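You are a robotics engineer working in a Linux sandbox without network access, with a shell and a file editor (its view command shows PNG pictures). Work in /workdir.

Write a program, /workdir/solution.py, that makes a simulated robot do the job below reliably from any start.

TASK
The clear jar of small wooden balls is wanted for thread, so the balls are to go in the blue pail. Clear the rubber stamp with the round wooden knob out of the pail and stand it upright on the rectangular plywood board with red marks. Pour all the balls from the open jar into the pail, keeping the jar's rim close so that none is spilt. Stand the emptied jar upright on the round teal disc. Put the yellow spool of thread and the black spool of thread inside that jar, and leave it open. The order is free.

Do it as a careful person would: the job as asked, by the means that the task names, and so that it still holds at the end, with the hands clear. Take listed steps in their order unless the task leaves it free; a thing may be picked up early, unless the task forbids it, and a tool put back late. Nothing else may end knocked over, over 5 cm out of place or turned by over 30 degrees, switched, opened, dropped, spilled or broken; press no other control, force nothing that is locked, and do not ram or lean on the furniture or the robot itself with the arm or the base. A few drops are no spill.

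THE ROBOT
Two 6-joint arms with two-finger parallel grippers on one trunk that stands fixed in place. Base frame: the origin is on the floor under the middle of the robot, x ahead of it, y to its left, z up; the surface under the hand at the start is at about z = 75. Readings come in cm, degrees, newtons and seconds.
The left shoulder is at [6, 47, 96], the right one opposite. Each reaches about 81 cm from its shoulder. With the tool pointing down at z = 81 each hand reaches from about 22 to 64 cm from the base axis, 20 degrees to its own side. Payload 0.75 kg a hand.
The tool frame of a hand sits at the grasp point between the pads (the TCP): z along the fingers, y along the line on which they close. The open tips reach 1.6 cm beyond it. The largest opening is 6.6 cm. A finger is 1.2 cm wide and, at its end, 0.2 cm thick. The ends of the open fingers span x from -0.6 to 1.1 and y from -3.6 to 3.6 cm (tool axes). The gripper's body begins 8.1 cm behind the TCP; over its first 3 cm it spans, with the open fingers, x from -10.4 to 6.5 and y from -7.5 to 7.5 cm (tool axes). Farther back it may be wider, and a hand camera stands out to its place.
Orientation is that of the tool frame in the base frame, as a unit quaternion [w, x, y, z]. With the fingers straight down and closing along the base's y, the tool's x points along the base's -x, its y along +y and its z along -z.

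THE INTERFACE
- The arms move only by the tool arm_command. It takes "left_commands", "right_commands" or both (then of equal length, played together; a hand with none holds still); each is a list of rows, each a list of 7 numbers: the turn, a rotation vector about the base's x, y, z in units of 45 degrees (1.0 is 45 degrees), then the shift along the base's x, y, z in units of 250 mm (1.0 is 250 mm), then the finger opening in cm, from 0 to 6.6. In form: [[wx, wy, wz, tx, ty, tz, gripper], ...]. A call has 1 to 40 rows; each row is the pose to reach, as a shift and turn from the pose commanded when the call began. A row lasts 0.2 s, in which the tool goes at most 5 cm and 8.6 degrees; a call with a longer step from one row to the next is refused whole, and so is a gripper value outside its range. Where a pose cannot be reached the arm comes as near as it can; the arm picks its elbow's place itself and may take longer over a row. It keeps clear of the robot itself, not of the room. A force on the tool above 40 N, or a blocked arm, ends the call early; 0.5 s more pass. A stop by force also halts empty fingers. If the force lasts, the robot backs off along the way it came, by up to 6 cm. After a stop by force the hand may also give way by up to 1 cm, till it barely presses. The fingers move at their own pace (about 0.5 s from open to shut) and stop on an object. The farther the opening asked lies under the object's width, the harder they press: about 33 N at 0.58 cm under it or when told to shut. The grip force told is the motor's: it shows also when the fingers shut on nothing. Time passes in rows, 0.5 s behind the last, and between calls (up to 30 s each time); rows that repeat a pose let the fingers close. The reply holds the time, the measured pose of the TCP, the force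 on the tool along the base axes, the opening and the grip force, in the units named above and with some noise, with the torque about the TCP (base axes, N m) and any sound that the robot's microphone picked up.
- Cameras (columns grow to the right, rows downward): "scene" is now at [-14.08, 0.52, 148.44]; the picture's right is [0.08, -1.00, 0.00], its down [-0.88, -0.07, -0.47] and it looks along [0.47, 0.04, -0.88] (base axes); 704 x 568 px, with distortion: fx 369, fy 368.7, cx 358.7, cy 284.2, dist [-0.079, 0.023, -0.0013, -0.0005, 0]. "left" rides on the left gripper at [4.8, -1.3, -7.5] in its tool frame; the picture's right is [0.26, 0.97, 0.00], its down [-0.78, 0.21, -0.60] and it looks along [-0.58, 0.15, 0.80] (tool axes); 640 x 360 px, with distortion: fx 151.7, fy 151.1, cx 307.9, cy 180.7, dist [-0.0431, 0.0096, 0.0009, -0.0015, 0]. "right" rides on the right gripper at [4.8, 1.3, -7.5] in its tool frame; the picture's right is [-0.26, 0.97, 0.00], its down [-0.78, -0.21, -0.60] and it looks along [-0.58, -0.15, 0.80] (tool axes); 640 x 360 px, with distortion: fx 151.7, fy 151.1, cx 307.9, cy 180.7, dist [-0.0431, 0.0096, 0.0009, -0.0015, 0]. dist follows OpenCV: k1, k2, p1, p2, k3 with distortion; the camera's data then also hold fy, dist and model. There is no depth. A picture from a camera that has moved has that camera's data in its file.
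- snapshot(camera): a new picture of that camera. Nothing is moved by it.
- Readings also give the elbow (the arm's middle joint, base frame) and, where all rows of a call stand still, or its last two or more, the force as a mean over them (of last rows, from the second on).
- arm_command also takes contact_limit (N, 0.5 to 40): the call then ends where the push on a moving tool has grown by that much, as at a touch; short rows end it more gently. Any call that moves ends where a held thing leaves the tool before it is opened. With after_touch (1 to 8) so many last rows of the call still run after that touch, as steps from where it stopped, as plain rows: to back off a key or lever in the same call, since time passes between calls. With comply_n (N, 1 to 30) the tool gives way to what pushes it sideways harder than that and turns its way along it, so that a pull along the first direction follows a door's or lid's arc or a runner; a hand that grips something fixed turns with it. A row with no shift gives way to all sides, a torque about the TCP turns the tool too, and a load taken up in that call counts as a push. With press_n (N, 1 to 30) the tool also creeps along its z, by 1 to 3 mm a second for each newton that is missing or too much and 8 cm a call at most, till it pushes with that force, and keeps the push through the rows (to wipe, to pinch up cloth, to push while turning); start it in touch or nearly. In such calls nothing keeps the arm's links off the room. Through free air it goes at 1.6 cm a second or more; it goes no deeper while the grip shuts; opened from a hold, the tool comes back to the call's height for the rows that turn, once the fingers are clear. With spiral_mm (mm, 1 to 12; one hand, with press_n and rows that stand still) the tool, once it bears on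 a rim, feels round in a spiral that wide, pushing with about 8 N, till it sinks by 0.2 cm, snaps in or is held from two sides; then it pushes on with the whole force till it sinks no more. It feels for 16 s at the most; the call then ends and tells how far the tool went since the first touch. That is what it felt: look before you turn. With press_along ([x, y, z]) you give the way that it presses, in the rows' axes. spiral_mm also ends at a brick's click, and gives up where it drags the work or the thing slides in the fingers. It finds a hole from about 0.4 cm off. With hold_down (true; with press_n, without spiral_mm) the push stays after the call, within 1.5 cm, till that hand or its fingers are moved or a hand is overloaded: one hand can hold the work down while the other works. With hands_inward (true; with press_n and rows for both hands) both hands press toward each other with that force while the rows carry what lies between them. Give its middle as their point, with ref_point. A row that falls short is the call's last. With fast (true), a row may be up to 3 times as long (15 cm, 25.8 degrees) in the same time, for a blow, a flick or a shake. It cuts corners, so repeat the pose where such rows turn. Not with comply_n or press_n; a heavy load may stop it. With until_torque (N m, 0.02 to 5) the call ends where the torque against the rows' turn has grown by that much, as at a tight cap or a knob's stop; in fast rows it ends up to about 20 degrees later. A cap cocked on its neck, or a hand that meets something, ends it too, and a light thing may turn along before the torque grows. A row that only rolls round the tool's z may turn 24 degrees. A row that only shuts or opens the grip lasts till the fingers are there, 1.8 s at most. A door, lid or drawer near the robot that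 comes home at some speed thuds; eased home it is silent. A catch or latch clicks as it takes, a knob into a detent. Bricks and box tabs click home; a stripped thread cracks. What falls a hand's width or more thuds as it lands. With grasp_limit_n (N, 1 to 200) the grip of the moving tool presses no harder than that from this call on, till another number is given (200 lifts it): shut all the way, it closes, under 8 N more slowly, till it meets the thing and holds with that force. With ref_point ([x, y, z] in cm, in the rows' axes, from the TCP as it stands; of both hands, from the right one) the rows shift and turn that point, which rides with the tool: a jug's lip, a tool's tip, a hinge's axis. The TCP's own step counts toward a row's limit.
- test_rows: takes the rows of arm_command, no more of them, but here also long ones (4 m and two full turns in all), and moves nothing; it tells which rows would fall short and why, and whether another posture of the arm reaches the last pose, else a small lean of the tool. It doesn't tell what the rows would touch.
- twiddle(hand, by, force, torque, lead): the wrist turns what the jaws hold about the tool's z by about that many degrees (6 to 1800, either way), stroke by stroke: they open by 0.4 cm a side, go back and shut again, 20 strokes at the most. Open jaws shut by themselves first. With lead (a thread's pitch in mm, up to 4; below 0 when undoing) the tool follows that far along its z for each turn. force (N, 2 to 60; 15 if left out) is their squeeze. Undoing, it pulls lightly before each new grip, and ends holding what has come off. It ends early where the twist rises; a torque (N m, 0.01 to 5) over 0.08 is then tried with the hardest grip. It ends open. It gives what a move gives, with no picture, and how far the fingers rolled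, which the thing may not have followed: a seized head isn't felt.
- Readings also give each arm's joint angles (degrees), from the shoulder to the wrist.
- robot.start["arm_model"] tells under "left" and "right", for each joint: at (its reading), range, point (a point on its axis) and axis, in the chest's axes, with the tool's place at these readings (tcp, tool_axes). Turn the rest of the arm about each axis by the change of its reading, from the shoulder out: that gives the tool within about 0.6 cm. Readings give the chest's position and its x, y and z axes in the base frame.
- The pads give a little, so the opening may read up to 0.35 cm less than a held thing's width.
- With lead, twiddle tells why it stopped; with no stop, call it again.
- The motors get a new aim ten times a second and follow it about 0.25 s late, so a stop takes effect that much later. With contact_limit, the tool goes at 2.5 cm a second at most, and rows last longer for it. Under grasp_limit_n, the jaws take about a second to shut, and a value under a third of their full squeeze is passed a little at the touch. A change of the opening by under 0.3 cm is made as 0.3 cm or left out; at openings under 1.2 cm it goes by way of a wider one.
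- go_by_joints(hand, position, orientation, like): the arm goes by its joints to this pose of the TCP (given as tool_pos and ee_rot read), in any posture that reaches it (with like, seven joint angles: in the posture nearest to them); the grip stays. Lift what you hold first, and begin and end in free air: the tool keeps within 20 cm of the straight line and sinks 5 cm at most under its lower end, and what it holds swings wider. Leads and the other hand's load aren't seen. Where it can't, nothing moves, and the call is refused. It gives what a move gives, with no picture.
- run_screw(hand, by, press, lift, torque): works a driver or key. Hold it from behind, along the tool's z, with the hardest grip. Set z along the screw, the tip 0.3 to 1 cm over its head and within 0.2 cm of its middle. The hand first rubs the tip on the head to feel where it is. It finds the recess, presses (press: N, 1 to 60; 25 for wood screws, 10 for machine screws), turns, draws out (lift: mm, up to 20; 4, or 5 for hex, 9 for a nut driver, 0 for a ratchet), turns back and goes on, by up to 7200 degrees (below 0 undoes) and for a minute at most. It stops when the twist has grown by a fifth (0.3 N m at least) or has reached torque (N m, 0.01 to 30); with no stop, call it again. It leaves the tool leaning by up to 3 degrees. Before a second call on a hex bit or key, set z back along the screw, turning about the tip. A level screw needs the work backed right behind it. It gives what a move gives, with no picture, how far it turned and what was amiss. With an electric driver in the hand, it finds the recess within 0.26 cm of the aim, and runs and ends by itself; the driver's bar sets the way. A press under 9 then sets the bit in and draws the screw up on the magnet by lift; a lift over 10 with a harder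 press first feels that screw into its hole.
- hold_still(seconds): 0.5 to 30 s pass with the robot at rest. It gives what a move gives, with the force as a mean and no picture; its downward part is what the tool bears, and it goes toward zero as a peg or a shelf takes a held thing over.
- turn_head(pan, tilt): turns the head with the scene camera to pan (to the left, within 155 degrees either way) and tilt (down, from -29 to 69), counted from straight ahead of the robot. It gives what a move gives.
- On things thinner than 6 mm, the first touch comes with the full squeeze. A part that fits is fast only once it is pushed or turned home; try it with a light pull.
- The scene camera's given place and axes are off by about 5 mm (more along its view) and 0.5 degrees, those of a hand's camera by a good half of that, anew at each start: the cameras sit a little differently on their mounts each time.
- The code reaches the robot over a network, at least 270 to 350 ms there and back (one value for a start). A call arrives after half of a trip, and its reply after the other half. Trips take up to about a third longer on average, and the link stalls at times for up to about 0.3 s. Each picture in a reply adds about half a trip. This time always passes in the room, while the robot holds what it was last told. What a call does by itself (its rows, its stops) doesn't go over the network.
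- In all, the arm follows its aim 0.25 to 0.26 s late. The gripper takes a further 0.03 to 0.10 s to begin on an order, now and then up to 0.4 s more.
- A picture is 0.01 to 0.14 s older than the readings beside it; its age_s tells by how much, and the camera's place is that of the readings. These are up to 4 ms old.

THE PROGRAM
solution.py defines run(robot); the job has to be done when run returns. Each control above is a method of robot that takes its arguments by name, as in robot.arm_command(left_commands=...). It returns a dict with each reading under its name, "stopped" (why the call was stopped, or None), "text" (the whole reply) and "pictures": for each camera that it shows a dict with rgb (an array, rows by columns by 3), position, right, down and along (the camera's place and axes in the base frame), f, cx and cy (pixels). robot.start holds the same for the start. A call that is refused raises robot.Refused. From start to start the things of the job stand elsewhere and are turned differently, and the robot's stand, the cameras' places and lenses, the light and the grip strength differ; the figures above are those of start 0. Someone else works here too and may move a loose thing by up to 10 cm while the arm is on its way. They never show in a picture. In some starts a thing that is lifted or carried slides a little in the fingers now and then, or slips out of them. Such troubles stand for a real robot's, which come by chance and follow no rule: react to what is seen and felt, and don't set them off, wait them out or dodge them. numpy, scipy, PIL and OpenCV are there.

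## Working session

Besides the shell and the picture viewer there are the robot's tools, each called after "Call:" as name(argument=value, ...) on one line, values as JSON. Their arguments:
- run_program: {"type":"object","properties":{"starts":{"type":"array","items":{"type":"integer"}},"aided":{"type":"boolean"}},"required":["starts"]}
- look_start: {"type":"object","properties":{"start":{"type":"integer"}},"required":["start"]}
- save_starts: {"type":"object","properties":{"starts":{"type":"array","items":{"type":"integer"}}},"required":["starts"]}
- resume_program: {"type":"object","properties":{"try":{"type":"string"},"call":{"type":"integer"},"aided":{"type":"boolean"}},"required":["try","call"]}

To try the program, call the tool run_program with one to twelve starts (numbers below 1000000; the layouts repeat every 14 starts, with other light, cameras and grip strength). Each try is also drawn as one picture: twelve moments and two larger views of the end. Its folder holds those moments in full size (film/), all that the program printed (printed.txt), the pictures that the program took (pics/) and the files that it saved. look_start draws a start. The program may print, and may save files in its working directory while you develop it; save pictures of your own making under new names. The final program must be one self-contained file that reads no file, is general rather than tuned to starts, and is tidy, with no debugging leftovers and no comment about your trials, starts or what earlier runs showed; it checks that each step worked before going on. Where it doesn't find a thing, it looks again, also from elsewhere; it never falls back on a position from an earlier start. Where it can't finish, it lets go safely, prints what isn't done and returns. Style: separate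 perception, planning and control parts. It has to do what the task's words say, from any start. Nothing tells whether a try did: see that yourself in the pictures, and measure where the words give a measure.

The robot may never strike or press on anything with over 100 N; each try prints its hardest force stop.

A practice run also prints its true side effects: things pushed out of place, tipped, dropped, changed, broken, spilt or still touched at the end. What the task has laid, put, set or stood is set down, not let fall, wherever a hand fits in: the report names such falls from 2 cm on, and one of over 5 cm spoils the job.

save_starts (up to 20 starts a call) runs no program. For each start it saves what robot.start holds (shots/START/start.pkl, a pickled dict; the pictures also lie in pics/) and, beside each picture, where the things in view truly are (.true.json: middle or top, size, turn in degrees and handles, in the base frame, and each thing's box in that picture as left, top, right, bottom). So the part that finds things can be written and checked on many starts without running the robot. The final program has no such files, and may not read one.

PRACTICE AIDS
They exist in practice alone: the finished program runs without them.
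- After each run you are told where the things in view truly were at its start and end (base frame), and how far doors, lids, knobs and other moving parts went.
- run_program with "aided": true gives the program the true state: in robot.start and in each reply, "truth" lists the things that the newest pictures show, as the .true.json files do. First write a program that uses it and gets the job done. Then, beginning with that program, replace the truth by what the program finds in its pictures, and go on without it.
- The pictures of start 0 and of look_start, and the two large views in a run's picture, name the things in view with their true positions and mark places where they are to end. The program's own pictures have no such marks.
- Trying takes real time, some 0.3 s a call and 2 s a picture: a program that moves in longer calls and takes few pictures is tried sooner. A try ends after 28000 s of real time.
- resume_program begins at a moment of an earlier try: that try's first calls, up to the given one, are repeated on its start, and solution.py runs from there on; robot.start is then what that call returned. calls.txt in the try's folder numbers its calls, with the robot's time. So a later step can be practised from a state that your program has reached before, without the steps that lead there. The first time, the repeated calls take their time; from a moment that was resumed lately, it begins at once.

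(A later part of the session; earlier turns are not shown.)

```bash
cd /workdir && cat src/c_planning.py src/d_control.py
```

```text
# ======================================================================================
# Planning
# ======================================================================================

SHOULDERS = {"left": np.array([6.0, 47.0, 96.0]), "right": np.array([6.0, -47.0, 96.0])}
UPPER_ARM, UPPER_ARM_BEND, FOREARM, HAND_LENGTH = 30.59, np.radians(11.24), 30.0, 19.98
JOINT_RANGES = np.array([(-175, 175), (-104, 70), (34, 178), (-175, 175), (-105, 126), (-175, 175)])

# The wrist is bent one way to reach down and the other way to reach ahead.
DOWN, AHEAD = 1, -1

# The gap that the hand keeps on its way from place to place.
AMPLE = 2.5

# The back of the table holds tall things that are no part of the job.
CLUTTER_FROM, CLUTTER_TOP = 63.0, 93.0

# Roll and pitch of the tool while pouring; the dip keeps the gripper's body above the pail's rim.
TILTING = ((0, 5), (45, 15), (75, 25), (100, 30))
POURING = ((125, 30), (150, 25), (165, 14), (172, 2), (176, -10))
POUR_ROOM = 3.2


# Where a lying thing can be pinched, in its own frame, and the hand's turn from its axis there.
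PINCHES = {"stamp": [((0, 0, KNOB_HEIGHT), 0), ((0, 0, KNOB_HEIGHT), 180),
                     ((-0.3, 2.4, STAMP_BLOCK / 2), 90), ((-0.3, -2.4, STAMP_BLOCK / 2), -90)],
           **dict.fromkeys(SPOOLS, [((0, 0, SPOOL_HEIGHT / 2), 0), ((0, 0, SPOOL_HEIGHT / 2), 180)])}
PINCH_DEPTH, PINCH_OPENING = 0.9, 6.0


class Grip(namedtuple("Grip", "name wrist load")):
    """A way to hold a thing; load is the thing's frame in tool axes."""

    def at(self, thing):
        """The tool's pose when the thing has this frame."""
        return thing.carry(self.load.inverse())

    def outline(self):
        body = BODIES[self.name]
        return self.load.to_world(np.vstack([ring(body.radius, z) for z in np.linspace(0, body.height, 5)]))


def grips(name, wrist, pitches, height, depth):
    """Grips that put the point at this height on an upright thing's axis this far along the fingers."""
    return [Grip(name, wrist, pinching(height * UP, 0, pitch, depth).inverse()) for pitch in pitches]


def pinching(point, heading, pitch, depth):
    axes = tool_axes(heading, pitch)
    return Pose(point - axes @ [PAD_X, 0, depth], axes)


def tool_axes(heading, pitch, roll=0.0):
    """Fingers toward the heading, pitched below the level, closing sideways unless rolled."""
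    return (turn(np.radians(heading) * UP) @ turn([0, np.radians(90 + pitch), 0])
            @ turn(np.radians(roll) * UP))


def pitch_of(pose):
    return np.degrees(np.arctan2(-pose.R[2, 2], -pose.R[2, 0]))


def bearing(arm, place):
    offset = place - SHOULDERS[arm.hand]
    return np.degrees(np.arctan2(offset[1], offset[0]))


def hand_points(opening):
    """The outline of fingers, rail, camera bracket, hand camera and wrist, in tool axes."""
    return np.vstack([
        finger_points(opening, step=1.35),
        lattice([-1.8, 1.8], np.linspace(-7.5, 7.5, 11), [-8.1, -10.3]),
        lattice([-4.0, 2.8], np.linspace(-3, 3, 5), [-8.1, -10.3]),
        lattice(np.linspace(-10.6, -5.0, 5), np.linspace(-2.9, 2.9, 5), [-9.5]),
        lattice([-11.7], np.linspace(-2.9, 2.9, 5), [-11.0, -12.4, -13.7]),
        lattice([4.3, 6.5], np.linspace(-2.5, 2.5, 4), [-7.1, -9.3]),
        *[ring(3.5, z) for z in np.arange(-24.0, -11.0, 2.0)]])


def joint_angles(arm, wrist, pose):
    """The six joint angles for a tool pose; a pose out of reach gives the stretched arm."""
    pose = arm.as_read(pose)
    reach = pose.p - HAND_LENGTH * pose.R[:, 2] - SHOULDERS[arm.hand]
    length = np.clip(np.linalg.norm(reach), 1.0, UPPER_ARM + FOREARM - 0.01)
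    yaw, lean = np.arctan2(reach[1], reach[0]), np.arctan2(np.hypot(*reach[:2]), reach[2])
    upper = lean - np.arccos((UPPER_ARM ** 2 + length ** 2 - FOREARM ** 2) / (2 * UPPER_ARM * length))
    fore = lean + np.arccos((FOREARM ** 2 + length ** 2 - UPPER_ARM ** 2) / (2 * FOREARM * length))
    rest = (turn(yaw * UP) @ turn([0, fore, 0])).T @ pose.R
    side = 1 if arm.hand == "right" else -1
    return np.degrees([side * yaw, upper - UPPER_ARM_BEND, fore - upper + UPPER_ARM_BEND,
                       side * np.arctan2(wrist * rest[1, 2], wrist * rest[0, 2]),
                       wrist * np.arccos(np.clip(rest[2, 2], -1, 1)),
                       side * np.arctan2(wrist * rest[2, 1], -wrist * rest[2, 0])])


def steps(poses, length=3.0, angle=6.0):
    """The way through these poses in short steps, without the first pose."""
    path = []
    for start, end in zip(poses, poses[1:]):
        count = int(np.ceil(max(np.linalg.norm(end.p - start.p) / length, 1e-3,
                                np.degrees(np.linalg.norm(turn_of(end.R @ start.R.T))) / angle)))
        path += [start.blend(end, (k + 1) / count) for k in range(count)]
    return path


def ease(arm, wrist, path):
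    """Degrees that the joints keep from their limits, from a straight wrist and from a flip."""
    angles = np.array([joint_angles(arm, wrist, pose) for pose in path])
    return min((angles - JOINT_RANGES[:, 0]).min(), (JOINT_RANGES[:, 1] - angles).min(),
               np.abs(angles[:, 4]).min() - 12, 60 - np.abs(np.diff(angles, axis=0)).max(initial=0))


def room(outline, path, things):
    """The least gap along a path between points that ride on the tool and the things."""
    points = np.array([pose.to_world(outline) for pose in path])
    gap = min(points[..., 2].min() - TABLE,
              np.maximum(CLUTTER_FROM - points[..., 0], points[..., 2] - CLUTTER_TOP).min())
    for name, foot in things.items():
        out, up = np.linalg.norm((points - foot)[..., :2], axis=-1), points[..., 2] - foot[2]
        if name == "pail":
            off = out - np.interp(up, [0, PAIL_HEIGHT], [PAIL_FOOT_RADIUS, PAIL_RADIUS])
            side = np.sign([[flat_distance(pose.p, foot) - PAIL_RADIUS] for pose in path])
            beside = np.where([[pose.p[2] < RIM] for pose in path], side * off, np.abs(off))
            gap = min(gap, np.where(up < PAIL_HEIGHT, beside, np.hypot(off, up - PAIL_HEIGHT)).min())
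        elif name in BODIES:
            gap = min(gap, np.hypot(np.maximum(out - BODIES[name].radius, 0),
                                    np.maximum(up - BODIES[name].height, 0)).min())
    return gap


def without(things, *names):
    return {name: place for name, place in things.items() if name not in names}


def retreat_from(pose):
    """The pose straight above from which the hand is free to turn, even out of the pail."""
    return Pose(at_height(pose.p, max(pose.p[2] + 5, RIM - 3)), pose.R)


def merit_of(arm, wrist, outline, path, things, least):
    """How well a path suits the arm and the room around it; below zero it is too tight."""
    gap = room(outline, path, things)
    spare = ease(arm, wrist, path) if gap >= least else -1
    return 1 + min(gap, 2.0) + min(spare, 8) / 16 + min(spare, 24) / 60 if spare >= 0 else -1.0


def best_reach(arm, grip, place, opening, things):
    """Merit and frame of the best heading for the grip on a thing that stands at this place."""
    outline, options = hand_points(opening), []
    for swing in range(-140, 141, 10):
        thing = standing(place, bearing(arm, place) + swing)
        pose = grip.at(thing)
        back = [pose.shifted(-8 * pose.R[:, 2])] if grip.wrist == AHEAD else []
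        path = [*back, pose, *steps([pose, retreat_from(pose)])]
        options.append((merit_of(arm, grip.wrist, outline, path, things, 0.4) - abs(swing) / 150, thing))
    return max(options, key=lambda option: option[0])


def plan_reach(arm, grip, place, opening, things):
    merit, thing = best_reach(arm, grip, place, opening, things)
    if merit < 0:
        raise Setback(f"there is no room for the hand with the {label(grip.name)}")
    return thing


def choose_grip(arm, candidates, opening, *sites):
    """The grip that suits all sites (place, things around it); earlier candidates are preferred."""
    scores = [min(best_reach(arm, grip, place, opening, things)[0] for place, things in sites)
              - 0.15 * rank for rank, grip in enumerate(candidates)]
    return candidates[int(np.argmax(scores))]


def plan_route(arm, wrist, outline, start, goal, things):
    """Up, across at the lowest height that clears everything, and down; None if there is no way.

    Up there the fingers are raised as far as the joints need it. Failing that, the way is a slope.
    """
    steepest, (low, high) = max(pitch_of(start), pitch_of(goal)), sorted([start.p[2], goal.p[2]])
    at_ends = ease(arm, wrist, [start]), ease(arm, wrist, [goal])
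    for needed in np.minimum([6.0, 0.5], min(at_ends) - 0.5):
        for height in np.r_[high + np.arange(0, 32, 2), np.arange(high - 3, low - 3, -3)]:
            for pitch in steepest - np.arange(0, 42, 3):
                across = [Pose(at_height(end.p, max(height, end.p[2])),
                               tool_axes(heading_of(end), min(pitch_of(end), pitch))) for end in (start, goal)]
                if room(outline, across[:1] + steps(across), things) < AMPLE:
                    break
                if ease(arm, wrist, steps([start, *across, goal])) >= needed:
                    return across + [goal]
    return None


def low_hand_points():
    """The hand without its fingertips, which come close to the support of a lying thing."""
    points = hand_points(PINCH_OPENING)
    return points[points[:, 2] < TIP - 2]


def plan_righting(arm, name, place, heading, things):
    """For a thing that lies here: a grip, the frame to take it in and the frame to stand it in, or None."""
    height, options = BODIES[name].height - BODIES[name].flank, []
    for grip, spin in zip(grips(name, DOWN, (40, 135), height, PINCH_DEPTH), (0, 180)):
        thing = tipped(name, place, heading).carry(standing(np.zeros(3), spin))
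        goal = standing(place, heading + spin)
        start, end = grip.at(thing), grip.at(goal)
        path = [start, *steps([start, retreat_from(start), retreat_from(end), end])]
        options.append((merit_of(arm, DOWN, low_hand_points(), path, things, 1.2), (grip, thing, goal)))
    merit, plan = max(options, key=lambda option: option[0])
    return plan if merit > 2.5 else None


def plan_pinch(arm, name, thing, things):
    """A grip from above on a thing that has tipped over; the closing fingers draw it to their middle."""
    outline, options = low_hand_points(), []
    for site, swing in PINCHES[name]:
        for skew, pitch, aside in lattice((0, -15, 15, -30, 30), (90, 80, 70, 64, 58, 52), (0, -0.5, 0.5, -1, 1)):
            pose = pinching(thing.to_world(site), heading_of(thing) + swing + skew, pitch, PINCH_DEPTH)
            pose = pose.shifted(aside * pose.R[:, 1])
            merit = merit_of(arm, DOWN, outline, [pose, *steps([pose, retreat_from(pose)])], things, -0.3)
            options.append((merit - abs(skew) / 100 - abs(aside) / 4, pose))
    merit, pose = max(options, key=lambda option: option[0])
    if merit < 0:
        raise Setback(f"the {label(name)} lies where the hand cannot take it")
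    return Grip(name, DOWN, pose.inverse().carry(thing))


def plan_relaying(arm, name, thing, free_places, things):
    """A grip, and the frames to take and to lay a tipped thing in, so that it can then be stood up."""
    grip = plan_pinch(arm, name, thing, things)
    outline = np.vstack([hand_points(PINCH_OPENING), grip.outline()])
    for place in sorted(free_places, key=lambda place: abs(flat_distance(place, SHOULDERS[arm.hand]) - 36)):
        for heading in bearing(arm, place) + np.array([90, -90, 70, -70, 110, -110]):
            goal = tipped(name, place, heading)
            end = grip.at(goal)
            if (all(plan_righting(arm, name, place, heading + skew, things) for skew in (0, -15, 15))
                    and merit_of(arm, DOWN, low_hand_points(), [end, retreat_from(end)], things, 1.2) > 2.5
                    and plan_route(arm, DOWN, outline, retreat_from(grip.at(thing)), retreat_from(end), things)):
                return grip, thing, goal
    raise Setback(f"there is no free place to stand the {label(name)} up")


def plan_view(arm, point, heading, steepest, distance):
    """A tool pose whose camera sees a point just clear of the fingers, as steeply as the arm allows."""
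    for pitch in range(steepest, 40, -4):
        axes = tool_axes(heading, pitch)
        pose = Pose(point - axes @ (arm.mount.p + [0, 0, distance]), axes)
        if ease(arm, DOWN, [pose]) > 12:
            break
    return pose


def plan_pour(arm, grip, pail):
    """Tool poses that turn the jar over, its lip as near the pail's middle and rim as the hand allows.

    Till the balls are about to roll, the whole hand stays above the rim.
    """
    mouth = grip.load.to_world(ring(MOUTH_RADIUS, JAR_HEIGHT, 24))
    outline = np.vstack([hand_points(2 * JAR_RADIUS), grip.outline()])
    lips = sorted(lattice(np.arange(-5.0, -1.9, 0.5), [0], RIM + np.arange(1, 18, 0.5)),
                  key=lambda lip: lip[2] - lip[0])

    def pouring(roll, pitch, above):
        axes = tool_axes(0, pitch, roll)
        lowest = min(mouth @ axes.T, key=lambda point: point[2])
        for lip in lips:
            pose = Pose(lip - lowest, axes)
            if room(outline, [pose], {"pail": TABLE * UP}) >= POUR_ROOM:
                break
        return pose.shifted(above * max(RIM + POUR_ROOM - pose.to_world(outline)[:, 2].min(), 0) * UP)

    local = ([pouring(*turns, True) for turns in TILTING] + [pouring(*turns, False) for turns in POURING])
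    options = []
    for swing in range(-50, 51, 10):
        frame = Pose(at_height(pail, 0), turn(np.radians(bearing(arm, pail) + swing) * UP))
        poses = [frame.carry(pose) for pose in local]
        options.append((min(ease(arm, AHEAD, poses[:1] + steps(poses)), 12) - abs(swing) / 20, poses))
    score, poses = max(options, key=lambda option: option[0])
    if score < -2:
        raise Setback("the arm cannot turn the jar over the pail")
    return poses[:len(TILTING)], poses[len(TILTING):]

# ======================================================================================
# Control
# ======================================================================================

PARKING = {DOWN: (24.0, 112.0, 88.0), AHEAD: (38.0, 102.0, 5.0)}  # ahead of shoulder, height, pitch

# A hand that falls this far behind on its way down has met something.
STALL = 0.85


class Arm:
    """One arm with its hand camera. Its pose is the motors' reading, corrected by that camera."""

    def __init__(self, robot, hand):
        self.robot, self.hand = robot, hand
        self.opening, self.held = OPEN, None
        self.held_width, self.taken_at, self.slid = 0.0, None, False
        self.error, self.located_at = np.zeros(6), None
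        self.update(robot.start)
        view = View(robot.start["pictures"][hand])
        self.stated_mount = self.mount = self.read.inverse().carry(view.pose)
        self.mount_fit, self.table = 0.5, None
        self.calibrate(view)

    def update(self, reply):
        w, x, y, z = reply[f"{self.hand}_ee_rot"]
        self.read = Pose(np.array(reply[f"{self.hand}_tool_pos"], float),
                         Rotation.from_quat([x, y, z, w]).as_matrix())
        self.joints = np.array(reply[f"{self.hand}_joint angles"], float)
        self.width = reply[f"{self.hand}_gripper_width"]
        self.squeeze = reply[f"{self.hand}_gripper_force"]

    def corrected(self, error):
        return Pose(self.read.p + error[3:], turn(error[:3]) @ self.read.R)

    def as_read(self, pose):
        return Pose(pose.p - self.error[3:], turn(self.error[:3]).T @ pose.R)

    @property
    def pose(self):
        return self.corrected(self.error)

    @property
    def wrist(self):
        return DOWN if self.joints[5] > 0 else AHEAD

    def outline(self):
        points = hand_points(self.width)
        return np.vstack([points, self.held.outline()]) if self.held else points

    def load(self):
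        """The frame of the thing in the hand."""
        return self.pose.carry(self.held.load)

    def calibrate(self, view):
        """Keep the best fit of the camera's mount to the open fingertips."""
        if self.width > OPEN - 0.1 and self.mount_fit < 0.9:
            shift, fit = find_camera_mount(view, self.read)
            if fit > self.mount_fit:
                self.mount, self.mount_fit = self.stated_mount.shifted(shift), fit

    def look(self, survey=None):
        """A picture from the hand; with a survey, the hand also finds its own pose in it."""
        view = View(self.robot.snapshot(camera=self.hand)["pictures"][self.hand])
        self.read = view.pose.carry(self.stated_mount.inverse())
        self.calibrate(view)
        view.pose = self.pose.carry(self.mount)
        for side in (1, -1):
            finger = finger_points(self.width, length=7.0)
            finger = np.vstack([finger[finger[:, 1] * side > 0],
                                lattice([-4.0], side * (self.width / 2 + np.array([0.4, 7.0])), [-8.0])])
            view.hide(self.pose.to_world(finger))
        if survey is not None:
            self.locate(view, survey)
        if self.table is None:
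            self.table = table_colour(view)
        view.table = self.table
        return view

    def locate(self, view, survey):
        """Update the pose correction, trusting the old one the less the more the joints have turned."""
        change = 90.0 if self.located_at is None else np.abs(self.joints - self.located_at).max()
        spread = np.repeat([np.radians(min(0.5 + change / 24, 4.0)), min(0.15 + change / 120, 0.9)], 3)
        error = locate_hand(view, survey, lambda e: self.corrected(e).carry(self.mount), self.error, spread)
        if error is not None:
            self.error, self.located_at = error, self.joints
            view.pose = self.pose.carry(self.mount)

    def level(self, view, point, height):
        """Correct the hand's height by a point that it sees and whose true height is known."""
        self.error[5] += np.clip(height - point[2], -1.6, 1.6)
        view.pose = self.pose.carry(self.mount)
        return at_height(point, height)

    def command(self, rows, **options):
        reply = self.robot.arm_command(**{f"{self.hand}_commands": rows}, **options)
        self.update(reply)
        self.check_hold()
        if reply["stopped"]:
            raise Setback(f"the {self.hand} hand was stopped ({reply['stopped']})")

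    def check_hold(self):
        """Notice by the fingers' opening and squeeze that the held thing has slid or is gone."""
        if not self.held or (abs(self.width - self.held_width) < 0.35 and self.squeeze > 5):
            return
        self.update(self.robot.hold_still(seconds=0.5))
        name = self.held.name
        if self.width < 1.0:
            self.held = None
            raise Slip(name, at_height(self.pose.p, TABLE))
        if abs(self.width - self.held_width) >= 0.35 and not self.slid:
            self.held_width, self.slid = self.width, True
            raise Setback(f"the {label(name)} has slid in the fingers")

    def row(self, pose):
        """The row that takes the hand from where it is to the pose."""
        rotation = turn_of(self.as_read(pose).R @ self.read.R.T)
        return [*map(float, np.degrees(rotation) / 45), *map(float, (pose.p - self.pose.p) / 25),
                float(self.opening)]

    def move(self, *poses, pace=1.0):
        poses = list(poses)
        while poses:
            path = []
            while poses and len(path) < 22:
                start = path[-1] if path else self.pose
                leg = steps([start, poses[0]], 3.5 * pace, 6.0 * pace)
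                if len(path) + len(leg) <= 22:
                    poses.pop(0)
                path = (path + leg)[:22]
            self.command([self.row(pose) for pose in path])
            if np.linalg.norm(path[-1].p - self.pose.p) > 4.5:
                raise Setback(f"the {self.hand} hand falls short of its way")

    def settle(self, pose, tolerance=0.2, pace=0.5):
        """Move to the pose, then make up for what the soft joints leave undone."""
        for _ in range(5):
            if np.linalg.norm(pose.p - self.pose.p) < tolerance:
                return
            self.move(pose, pace=pace)
        if np.linalg.norm(pose.p - self.pose.p) > tolerance + 0.6:
            raise Setback(f"the {self.hand} hand does not get to its place")

    def travel(self, goal, things):
        route = plan_route(self, self.wrist, self.outline(), self.pose, goal, things)
        if route is None:
            raise Setback(f"there is no free way for the {self.hand} hand")
        self.move(*route)

    def parking(self, wrist):
        ahead, height, pitch = PARKING[wrist]
        return Pose(at_height(SHOULDERS[self.hand] + [ahead, 0, 0], height), tool_axes(0, pitch))

    def park(self, things):
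        """Go out of the head camera's sight of the table."""
        if np.linalg.norm(self.pose.p - self.parking(self.wrist).p) > 6:
            self.travel(self.parking(self.wrist), things)

    def bend_wrist(self, wrist, things):
        """Change over to the other posture of the wrist, away from the things."""
        if self.wrist != wrist:
            self.park(things)
            like = np.insert(joint_angles(self, wrist, self.parking(wrist)), 2, 0.0)
            goal = self.as_read(self.parking(wrist))
            quaternion = np.roll(Rotation.from_matrix(goal.R).as_quat(), 1)
            self.update(self.robot.go_by_joints(hand=self.hand, position=goal.p.tolist(),
                                              orientation=quaternion.tolist(), like=like.tolist()))

    def set_opening(self, opening):
        self.opening = min(opening, OPEN)
        self.command([self.row(self.pose)] * 2)

    def grasp(self, grip, thing, widths):
        """Shut the fingers on the thing; their opening must then lie between the two widths."""
        before = self.opening
        self.set_opening(0.0)
        if not widths[0] < self.width < widths[1]:
            self.set_opening(before)
            raise Setback(f"the fingers did not take the {label(grip.name)}")
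        load = self.pose.inverse().carry(thing)
        self.held = grip._replace(load=load.shifted((grip.load.p - load.p) * [0, 1, 0]))
        self.held_width, self.taken_at, self.slid = self.width, self.pose, False

    def release(self, opening):
        self.held = None
        self.set_opening(opening)

    def sink(self, pose, start):
        """Go down from this far above the pose in small steps; True if something holds the hand up."""
        self.settle(pose.shifted((start + 1.8) * UP), 0.5)
        self.move(pose.shifted(start * UP), pace=0.5)
        behind = 0.0
        while behind < STALL and self.pose.p[2] > pose.p[2] + 0.1:
            height = self.pose.p[2]
            step = min(0.35, height - pose.p[2])
            self.move(Pose(at_height(pose.p, height - step), pose.R))
            behind = max(behind + step - 1.3 * (height - self.pose.p[2]), 0.0)
        return behind >= STALL

    def set_down(self, pose, early=2.4):
        """Lower the held thing till it bears on its support, at most this much above the pose, and let go."""
        if not self.sink(pose.shifted(-2 * UP), early + 2):
            raise Setback(f"the {label(self.held.name)} finds nothing to stand on")
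        if self.pose.p[2] > pose.p[2] + early + 0.2:
            raise Setback(f"the {label(self.held.name)} meets something on its way down")
        thing = self.load()
        self.release(OPEN)
        self.withdraw()
        return thing

    def put_back(self, things):
        """Set the held thing down where it was taken."""
        if flat_distance(self.pose.p, self.taken_at.p) > 3:
            self.travel(self.taken_at.shifted(8 * UP), without(things, self.held.name))
        return self.set_down(self.taken_at, 4.0)

    def withdraw(self):
        """Take the fingers off the thing between them, or lift what they hold."""
        pose = self.pose
        if self.wrist == DOWN:
            self.move(retreat_from(pose), pace=0.5)
        else:
            self.move(pose.shifted(5 * UP if self.held else -6 * pose.R[:, 2]), pace=0.5)
```

```bash
cd /workdir && cat src/e_job.py; cat dev/tail.py; cat dev/build.sh
```

```text
# ======================================================================================
# The job
# ======================================================================================

STAMP_GRIPS = grips("stamp", DOWN, (81, 76, 70, 62), KNOB_HEIGHT, PINCH_DEPTH)
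JAR_GRIPS = grips("jar", AHEAD, (30, 35, 40), 4.7, -0.5)
SPOOL_PITCHES, SPOOL_OVERLAP = (90, 82, 74, 66, 58), 0.9
STAMP_OPENING, SPOOL_OPENING = 5.4, 4.8

# The fingertips stay this far above the jar's rim: in its mouth they have no room to open.
ABOVE_MOUTH = 0.15

# How far off the middle the stamp may stand on the board, and the jar on the disc.
ON_BOARD, ON_DISC = 2.2, 1.8

GOALS = {"stamp": "standing the stamp on the board", "balls": "pouring the balls into the pail",
         "jar": "standing the jar on the disc",
         **{name: f"putting the {label(name)} in the jar" for name in SPOOLS}}
ATTEMPTS = 8


class Job:
    def __init__(self, robot):
        self.robot = robot
        self.arms = self.left, self.right = Arm(robot, "left"), Arm(robot, "right")
        self.things, self.seen, self.done = {}, {}, set()
        self.survey, self.poured = None, False
        self.tries = dict.fromkeys(GOALS, 0)
        robot.turn_head(pan=0, tilt=50)

    # Looking.

    def head_view(self):
        view = View(self.robot.snapshot(camera="scene")["pictures"]["scene"])
        view.table = table_colour(view) if self.survey is None else self.survey.table
        return view

    def find(self, name, view):
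        """The frame of a thing in this view, which is also noted; None if it does not show."""
        if name in SPOOLS:
            thing = self.find_loose_spool(name, view)
        else:
            place = self.find_place(name, view)
            thing = None if place is None else standing(place)
        if thing is not None:
            self.seen[name] = thing
            self.things[name] = place_of(name, thing) if name in SPOOLS else thing.p
            if name == "jar" and "balls" in self.done:
                self.done |= {spool for spool in SPOOLS if thread_area(view, thing.p, spool) > 0.5}
                note("thread", [thread_area(view, thing.p, spool) for spool in SPOOLS])
        return thing

    def find_place(self, name, view):
        if name == "jar":
            return find_clear_jar(view, self.things["jar"], 12.0) if self.poured else find_full_jar(view)
        place = {"pail": find_pail, "board": find_board, "disc": find_disc}[name](view)
        if place is None and name == "board" and name in self.things:
            return fit_board(view, self.things[name])
        return place

    def find_loose_spool(self, name, view):
        foot = find_spool(view, name)
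        thing = standing(foot) if foot is not None else find_lying_spool(view, name, WORK_ZONE)
        if thing is None or ("jar" in self.seen and flat_distance(thing.p, self.things["jar"]) < 4.2):
            return None
        return thing

    def look_around(self):
        """Survey the table with both hands out of the way, and strike off what no longer holds."""
        for arm in self.arms:
            arm.park(self.things)
        self.survey, self.seen = self.head_view(), {}
        held = {arm.held.name for arm in self.arms if arm.held}
        for name in ("pail", "board", "disc", "jar", *SPOOLS):
            if name in SPOOLS and name in self.done:
                self.things.pop(name, None)
            elif name not in held:
                self.find(name, self.survey)
        if "stamp" in self.done and flat_distance(self.things["stamp"], self.things["board"]) > ON_BOARD + 1:
            self.done.remove("stamp")
        self.done.discard("jar")
        if "balls" in self.done and "jar" not in held:
            if flat_distance(self.need("jar").p, self.things["disc"]) < ON_DISC:
                self.things["jar"][2] = TABLE + DISC_HEIGHT
                self.done.add("jar")
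        note("things", {k: v[:2].round(1).tolist() for k, v in self.things.items()}, "unseen", set(self.things) - set(self.seen), sorted(self.done))

    def need(self, name):
        """The frame of a thing; if the survey does not show it, a hand looks from several places."""
        if name not in self.seen:
            arm = self.left if self.right.held or (name == "board" and not self.left.held) else self.right
            arm.bend_wrist(DOWN, self.things)
            for y in (-34, -16, 2):
                spot = np.array([42.0, y if arm is self.right else -y, TABLE])
                arm.travel(plan_view(arm, spot, bearing(arm, spot), 58, 38), self.things)
                if self.find(name, arm.look(self.survey)) is not None:
                    break
            arm.park(self.things)
        if name not in self.seen:
            raise Setback(f"the {label(name)} is not to be seen")
        return self.seen[name]

    def check_unmoved(self, name):
        before = self.things[name]
        if self.find(name, self.head_view()) is None or flat_distance(before, self.things[name]) > 1.2:
            raise Setback(f"the {name} is no longer where it was")

    def pail_under(self, arm, view):
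        """The pail's foot as the hand above it sees it."""
        rim = find_rim(view, self.things["pail"], 6.0)
        note("rim", rim, view.score, self.things["pail"])
        if rim is None or flat_distance(rim, self.things["pail"]) > 5.5:
            raise Setback("the pail is no longer where it was")
        return arm.level(view, rim, RIM) - PAIL_HEIGHT * UP

    def support(self, place):
        """The place at the height of what lies under it."""
        for name, radius, height in (("pail", PAIL_FOOT_RADIUS, PAIL_FLOOR), ("disc", DISC_RADIUS, DISC_HEIGHT),
                                     ("board", BOARD_WIDTH / 2, BOARD_HEIGHT)):
            if name in self.things and flat_distance(place, self.things[name]) < radius:
                return at_height(place, TABLE + height)
        return at_height(place, TABLE)

    def sight(self, arm, view, name, near, reach, upright=False):
        """The frame of the stamp or a spool as a hand sees it from above; None if it is not there."""
        if name == "stamp":
            thing = find_stamp(view, near, reach, flat_distance(near, self.things["pail"]) < PAIL_RADIUS)
        elif upright:
            flange = find_flange(view, near + SPOOL_HEIGHT * UP, reach)
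            thing = flange and standing(ranged(view, flange) - SPOOL_HEIGHT * UP)
        else:
            thing = find_lying_spool(view, name, around(near, reach), 1.4)
        note("sight", name, view.score, thing and (place_of(name, thing), round(heading_of(thing)), round(np.degrees(np.arccos(min(thing.R[2, 2], 1))))))
        if thing is None:
            return None
        place = place_of(name, thing)
        self.things[name] = arm.level(view, place, self.support(place)[2])
        return thing.shifted(self.things[name] - place)

    # Taking things from above.

    def take(self, arm, grip, thing, opening, heights):
        """Close in on a thing from above, looking again at each height, then pinch and lift it."""
        name, place = grip.name, place_of(grip.name, thing)
        arm.opening = opening
        if flat_distance(arm.pose.p, grip.at(thing).p) > 12 or abs(turn_of(arm.pose.R.T @ grip.at(thing).R)).max() > 0.3:
            arm.travel(grip.at(thing).shifted((heights[0] + 2) * UP), self.things)
        for height, reach, survey in zip(heights, (2.5, 1.5), (self.survey if name in SPOOLS else None, None)):
            arm.settle(grip.at(thing).shifted(height * UP), 0.5)
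            seen = self.sight(arm, arm.look(survey), name, place, reach, is_upright(thing))
            if seen is None or is_upright(seen) != is_upright(thing):
                raise Setback(f"the {label(name)} is no longer where it was")
            thing, place = thing.shifted(self.things[name] - place), self.things[name]
        arm.settle(grip.at(thing))
        arm.grasp(grip, thing, (2.0 if is_upright(thing) else 1.2, 3.5))
        del self.things[name]
        arm.withdraw()

    def raise_up(self, arm, name, thing):
        """Stand a tipped thing up, or first lay it where there is room for that."""
        others, place = without(self.things, name), place_of(name, thing)
        plan = abs(thing.R[2, 2]) < 0.1 and plan_righting(arm, name, place, heading_of(thing), others)
        if not plan:
            corners = np.array(list(self.things.values()))
            zone = np.column_stack([corners.min(0) - [0, 8, 0], corners.max(0) + [0, 8, 0]])[:2]
            plan = plan_relaying(arm, name, thing, find_free_places(self.survey, zone), others)
        grip, thing, goal = plan
        note("raise", place_of(name, goal), is_upright(goal), heading_of(grip.at(thing)) - bearing(arm, place), pitch_of(grip.at(thing)), grip.load.inverse().p)
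        self.take(arm, grip, thing, PINCH_OPENING, (8.0, 3.2))
        arm.travel(retreat_from(arm.held.at(goal)), self.things)
        arm.set_down(arm.held.at(goal))
        self.things[name] = place_of(name, goal)

    # The stamp.

    def clear_stamp(self):
        arm = self.left
        self.need("pail")
        self.need("board")
        if not arm.held:
            stamp = self.seek_stamp()
            if not is_upright(stamp):
                self.raise_up(arm, "stamp", stamp)
                return
            others = without(self.things, "stamp")
            grip = choose_grip(arm, STAMP_GRIPS, STAMP_OPENING, (stamp.p, others))
            self.take(arm, grip, plan_reach(arm, grip, stamp.p, STAMP_OPENING, others), STAMP_OPENING, (9.0, 3.2))
        self.stand_stamp()

    def seek_stamp(self):
        """Look for the stamp where it was last, in the pail, on the board and then round about."""
        arm, pail = self.left, self.things["pail"]
        last = self.things.get("stamp", pail)
        places = [pail if flat_distance(last, pail) < PAIL_RADIUS else last]
        for place in (pail, self.things["board"], *(last + ring(12.0, count=6))):
            if min(flat_distance(place, other) for other in places) > 6:
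                places.append(place)
        arm.opening = OPEN
        for place in places:
            pose = plan_view(arm, at_height(place, TABLE + KNOB_HEIGHT), bearing(arm, place), 72, 28)
            if plan_route(arm, DOWN, arm.outline(), arm.pose, pose, self.things) and ease(arm, DOWN, [pose]) > 0:
                arm.travel(pose, self.things)
                view = arm.look(self.survey)
                if place is pail:
                    place = self.things["pail"] = self.pail_under(arm, view)
                stamp = self.sight(arm, view, "stamp", self.support(place), 7.0)
                if stamp is not None:
                    return stamp
        raise Setback("the stamp is not to be seen")

    def stand_stamp(self):
        arm = self.left
        goal = plan_reach(arm, arm.held, self.things["board"], OPEN, self.things)
        arm.travel(arm.held.at(goal).shifted(11 * UP), self.things)
        arm.look(self.survey)
        self.check_unmoved("board")
        self.things["stamp"] = at_height(arm.set_down(arm.held.at(goal)).p, goal.p[2])
        view = arm.look()
        stamp = self.sight(arm, view, "stamp", self.things["stamp"], 5.0)
        board = fit_board(view, goal.p)
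        note("board", board, goal.p)
        if stamp is None or board is None or not is_upright(stamp) or flat_distance(stamp.p, board) > ON_BOARD:
            raise Setback("the stamp does not stand on the board")
        self.things["stamp"] = goal.p + stamp.p - board
        self.done.add("stamp")

    # The jar.

    def empty_jar(self):
        self.need("pail")
        self.need("disc")
        if not self.right.held:
            self.take_jar(self.support(self.need("jar").p))
        if "balls" not in self.done:
            self.pour()
        self.stand_jar()

    def take_jar(self, foot):
        arm, others = self.right, without(self.things, "jar")
        grip = choose_grip(arm, JAR_GRIPS, OPEN, (foot, others), (self.things["disc"], others))
        jar = plan_reach(arm, grip, foot, OPEN, others)
        back = -grip.at(jar).R[:, 2]
        arm.opening = OPEN
        arm.bend_wrist(AHEAD, self.things)
        arm.travel(grip.at(jar).shifted(10 * back + 3 * UP), self.things)
        for reach, survey, distance in ((3.0, self.survey, 7.0), (1.2, None, 3.8), (0.8, None, 2.6)):
            view = arm.look(survey)
            foot = find_clear_jar(view, jar.p, reach)
            note("jar", foot, view.score)
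            if foot is None:
                raise Setback("the jar is no longer where it was")
            jar = Pose(foot, jar.R)
            arm.settle(grip.at(jar).shifted(distance * back), distance / 20)
        arm.settle(grip.at(jar))
        arm.grasp(grip, jar, (2 * JAR_RADIUS - 0.8, 2 * JAR_RADIUS + 0.4))
        del self.things["jar"]
        arm.withdraw()

    def pour(self):
        arm = self.right
        tilting, pouring = plan_pour(arm, arm.held, self.things["pail"])
        arm.travel(tilting[0], self.things)
        try:
            arm.move(*tilting[1:])
            shift = self.pail_under(arm, arm.look()) - self.things["pail"]
            self.tip_out([pose.shifted(shift) for pose in pouring])
        finally:
            if arm.held:
                arm.move(*[pose.shifted(2 * UP) for pose in tilting[::-1]])

    def tip_out(self, poses):
        """Turn the jar over till it is empty; balls that lodge at its shoulder are shaken out."""
        arm = self.right
        self.poured = True
        arm.move(poses[0], pace=0.7)
        arm.move(*poses[1:-1], pace=0.5)
        for _ in range(4):
            arm.move(poses[-2], poses[-3].shifted(2 * UP), pace=0.5)
            left = ball_area(arm.look(), arm.load())
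            note("balls", left)
            if left < 0.12:
                self.done.add("balls")
                break
            arm.move(*poses[-2:], pace=0.5)
            arm.move(*[Pose(poses[-1].p, poses[-1].R @ turn(roll * UP)) for roll in (-0.2, 0.0) * 3])
        arm.move(*[pose.shifted(2 * UP) for pose in poses[1::-1]])
        if "balls" not in self.done:
            raise Setback("balls stay in the jar")

    def stand_jar(self):
        arm = self.right
        goal = plan_reach(arm, arm.held, self.things["disc"], OPEN, self.things)
        pose = arm.held.at(goal)
        arm.travel(pose.shifted(-9 * pose.R[:, 2] + 2 * UP), self.things)
        disc = find_disc(arm.look(self.survey), around(goal.p, 3))
        note("disc", disc, goal.p)
        self.check_unmoved("disc")
        if disc is not None:
            pose = pose.shifted((disc - goal.p) / 2)
        arm.move(pose.shifted(5.5 * UP))
        arm.set_down(pose)
        self.things["jar"] = goal.p.copy()

    # The spools.

    def stow(self, name):
        arm = self.right
        arm.bend_wrist(DOWN, self.things)
        if not arm.held:
            spool = self.need(name)
            if not is_upright(spool):
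                self.raise_up(arm, name, spool)
                return
            others = without(self.things, name)
            candidates = grips(name, DOWN, SPOOL_PITCHES, SPOOL_HEIGHT, TIP - SPOOL_OVERLAP)
            grip = choose_grip(arm, candidates, SPOOL_OPENING, (spool.p, others),
                               (self.things["jar"] + 6 * UP, without(others, "jar")))
            self.take(arm, grip, plan_reach(arm, grip, spool.p, SPOOL_OPENING, others), SPOOL_OPENING, (8.0, 2.3))
        self.put_in_jar()

    def look_at_jar(self, near, reach):
        arm = self.right
        view = arm.look(self.survey)
        view.hide(arm.pose.to_world(arm.held.outline()))
        jar = find_clear_jar(view, near, reach)
        note("jar", jar, view.score, near)
        if jar is None:
            raise Setback("the jar is no longer where it was")
        return jar

    def put_in_jar(self):
        arm, grip, jar = self.right, self.right.held, self.things["jar"]
        heading = heading_of(plan_reach(arm, grip, jar + 6 * UP, 3.5, without(self.things, "jar")))
        arm.travel(plan_view(arm, jar + 4 * UP, heading, 70, 21), self.things)
        jar = self.look_at_jar(jar, 3.0)
        arm.settle(grip.at(standing(jar + (JAR_HEIGHT + 2.0) * UP, heading)), 0.6)
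        jar = self.look_at_jar(jar, 1.0)
        pose = grip.at(standing(jar + (JAR_HEIGHT + 0.6) * UP, heading))
        arm.settle(pose, 0.25)
        tips = pose.to_world([PAD_X, 0, TIP])[2]
        rests = arm.sink(pose.shifted((jar[2] + JAR_HEIGHT + ABOVE_MOUTH - tips) * UP), 1.5)
        note("rests", rests, arm.pose.p)
        arm.release(arm.width + 0.6)
        if not rests:
            arm.set_opening(2.0)
        arm.withdraw()

    # Carrying on till all is done.

    def next_step(self):
        """What to do next, as the name of the thing and the task; None when all is done."""
        if "stamp" not in self.done:
            return "stamp", self.clear_stamp
        if "jar" not in self.done:
            return "jar", self.empty_jar
        left = [name for name in SPOOLS if name not in self.done]
        if left:
            name = self.right.held.name if self.right.held else min(left, key=lambda name: self.tries[name] // 4)
            return name, lambda: self.stow(name)
        return None

    def work(self):
        for _ in range(3 * ATTEMPTS):
            try:
                self.look_around()
                step = self.next_step()
                if step is None or self.tries[step[0]] >= ATTEMPTS:
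                    return
                name, task = step
                self.tries[name] += 1
                self.lay_down(lambda arm: arm.held.name != name)
                task()
            except (Setback, self.robot.Refused) as setback:
                self.recover(setback)

    def lay_down(self, condition):
        """Put back what a hand holds, if the condition applies to that hand."""
        for arm in self.arms:
            if arm.held and condition(arm):
                name = arm.held.name
                self.things[name] = self.support(place_of(name, arm.put_back(self.things)))

    def recover(self, setback):
        """Note what went wrong, put back what is badly held and get the hands clear."""
        for _ in range(3):
            print(f"Setback: {setback}.")
            if isinstance(setback, Slip):
                self.things[setback.name] = self.support(setback.place)
            try:
                self.lay_down(lambda arm: arm.slid or not is_upright(arm.taken_at.carry(arm.held.load)))
                for arm in self.arms:
                    if arm.pose.p[2] < RIM - 4:
                        arm.withdraw()
                return
            except (Setback, self.robot.Refused) as another:
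                setback = another

    def finish(self):
        """Let go of everything, take the hands away and tell what is not done."""
        for _ in range(3):
            try:
                self.lay_down(lambda arm: True)
                for arm in self.arms:
                    arm.park(self.things)
                break
            except (Setback, self.robot.Refused) as setback:
                self.recover(setback)
        undone = [text for name, text in GOALS.items() if name not in self.done]
        print("Not done: " + "; ".join(undone) + "." if undone else "The job is done.")


def run(robot):
    job = Job(robot)
    job.work()
    job.finish()


# ---- development only ----
import pickle as _pickle, time as _time, traceback as _tb, sys as _sys
np.set_printoptions(suppress=True, linewidth=220, precision=2)
_LOG, _VIEWS = [], []
_TRACE = open("trace.txt", "w")
_print = print
def _trace(*a): _print(*a, file=_TRACE, flush=True)
def print(*a, **k): _trace(*a); _print(*a)
def note(*a): _trace("   .", *a)
def _caller():
    f = _sys._getframe(2); names = []
    while f:
        n = f.f_code.co_name
        if f.f_code.co_filename == _caller.__code__.co_filename and not n.startswith(("_", "<")) and n not in ("run", "call", "command", "move"): names.append(n)
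        f = f.f_back
    return "/".join(names[::-1][-3:])
class _Rec:
    def __init__(s, robot): s._r = robot; s.start = robot.start; s.Refused = robot.Refused; s.n = 0
    def __getattr__(s, name):
        fn = getattr(s._r, name)
        def call(**kw):
            rep = fn(**kw); s.n += 1
            _LOG.append((name, kw, rep, _caller()))
            if name == "snapshot": _trace(f"#{s.n} {_caller()} snapshot {kw['camera']}")
            else:
                h = kw.get("hand") or ("left" if "left_commands" in kw else "right")
                rows = kw.get(h + "_commands")
                last = f"{len(rows)} rows d{np.array(rows[-1][3:6])*25} g{rows[-1][6]:.1f}" if rows else name
                extra = [k for k in rep if "out of reach" in k] + ([rep["stopped"]] if rep["stopped"] else []) + [f"{k}={rep[k]}" for k in rep if "sound" in k or "hear" in k]
                _trace(f"#{s.n} t{rep['t']:.0f} {_caller()} {h[0]} {last} -> {np.array(rep[h+'_tool_pos'])} F{np.array(rep[h+'_force']).round(0)} w{rep[h+'_gripper_width']}", *extra)
            return rep
        return call
_look = Arm.look
def _dbg_look(self, *a, **k):
    old = self.error.copy()
    v = _look(self, *a, **k)
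    if hasattr(v, "matches") or (a and a[0] is not None): note("located", np.degrees(self.error[:3]), self.error[3:], "matches", getattr(v, "matches", None), "" if (old != self.error).any() else "FAILED")
    _VIEWS.append(dict(n=self.robot.n, hand=self.hand, pose=tuple(v.pose), tool=tuple(self.pose), table=v.table, width=self.width, hidden=np.packbits(v.hidden), error=self.error.copy(), held=None if not self.held else (self.held.name, self.held.wrist, tuple(self.held.load))))
    return v
Arm.look = _dbg_look
_run = run
def run(robot):
    t0 = _time.time()
    try:
        _run(_Rec(robot))
    except Exception:
        print(_tb.format_exc()[-900:])
    finally:
        start = {k: v for k, v in robot.start.items()}
        slim = [(n, kw, {k: ({c: {a: b for a, b in p.items() if a != "rgb"} for c, p in v.items()} if k == "pictures" else v) for k, v in rep.items()}, c) for n, kw, rep, c in _LOG]
        _pickle.dump(dict(start=start, log=slim, views=_VIEWS), open("log.pkl", "wb"))
        print("calls", len(_LOG), "real %.0f s" % (_time.time() - t0), "cpu %.0f s" % _time.process_time())

#!/bin/bash
cd /workdir
if [ "$1" = final ]; then cat src/[a-e]_*.py > solution.py; else cat src/[a-e]_*.py dev/tail.py $1 > solution.py; fi
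python3 -m py_compile solution.py && wc -l solution.py
```

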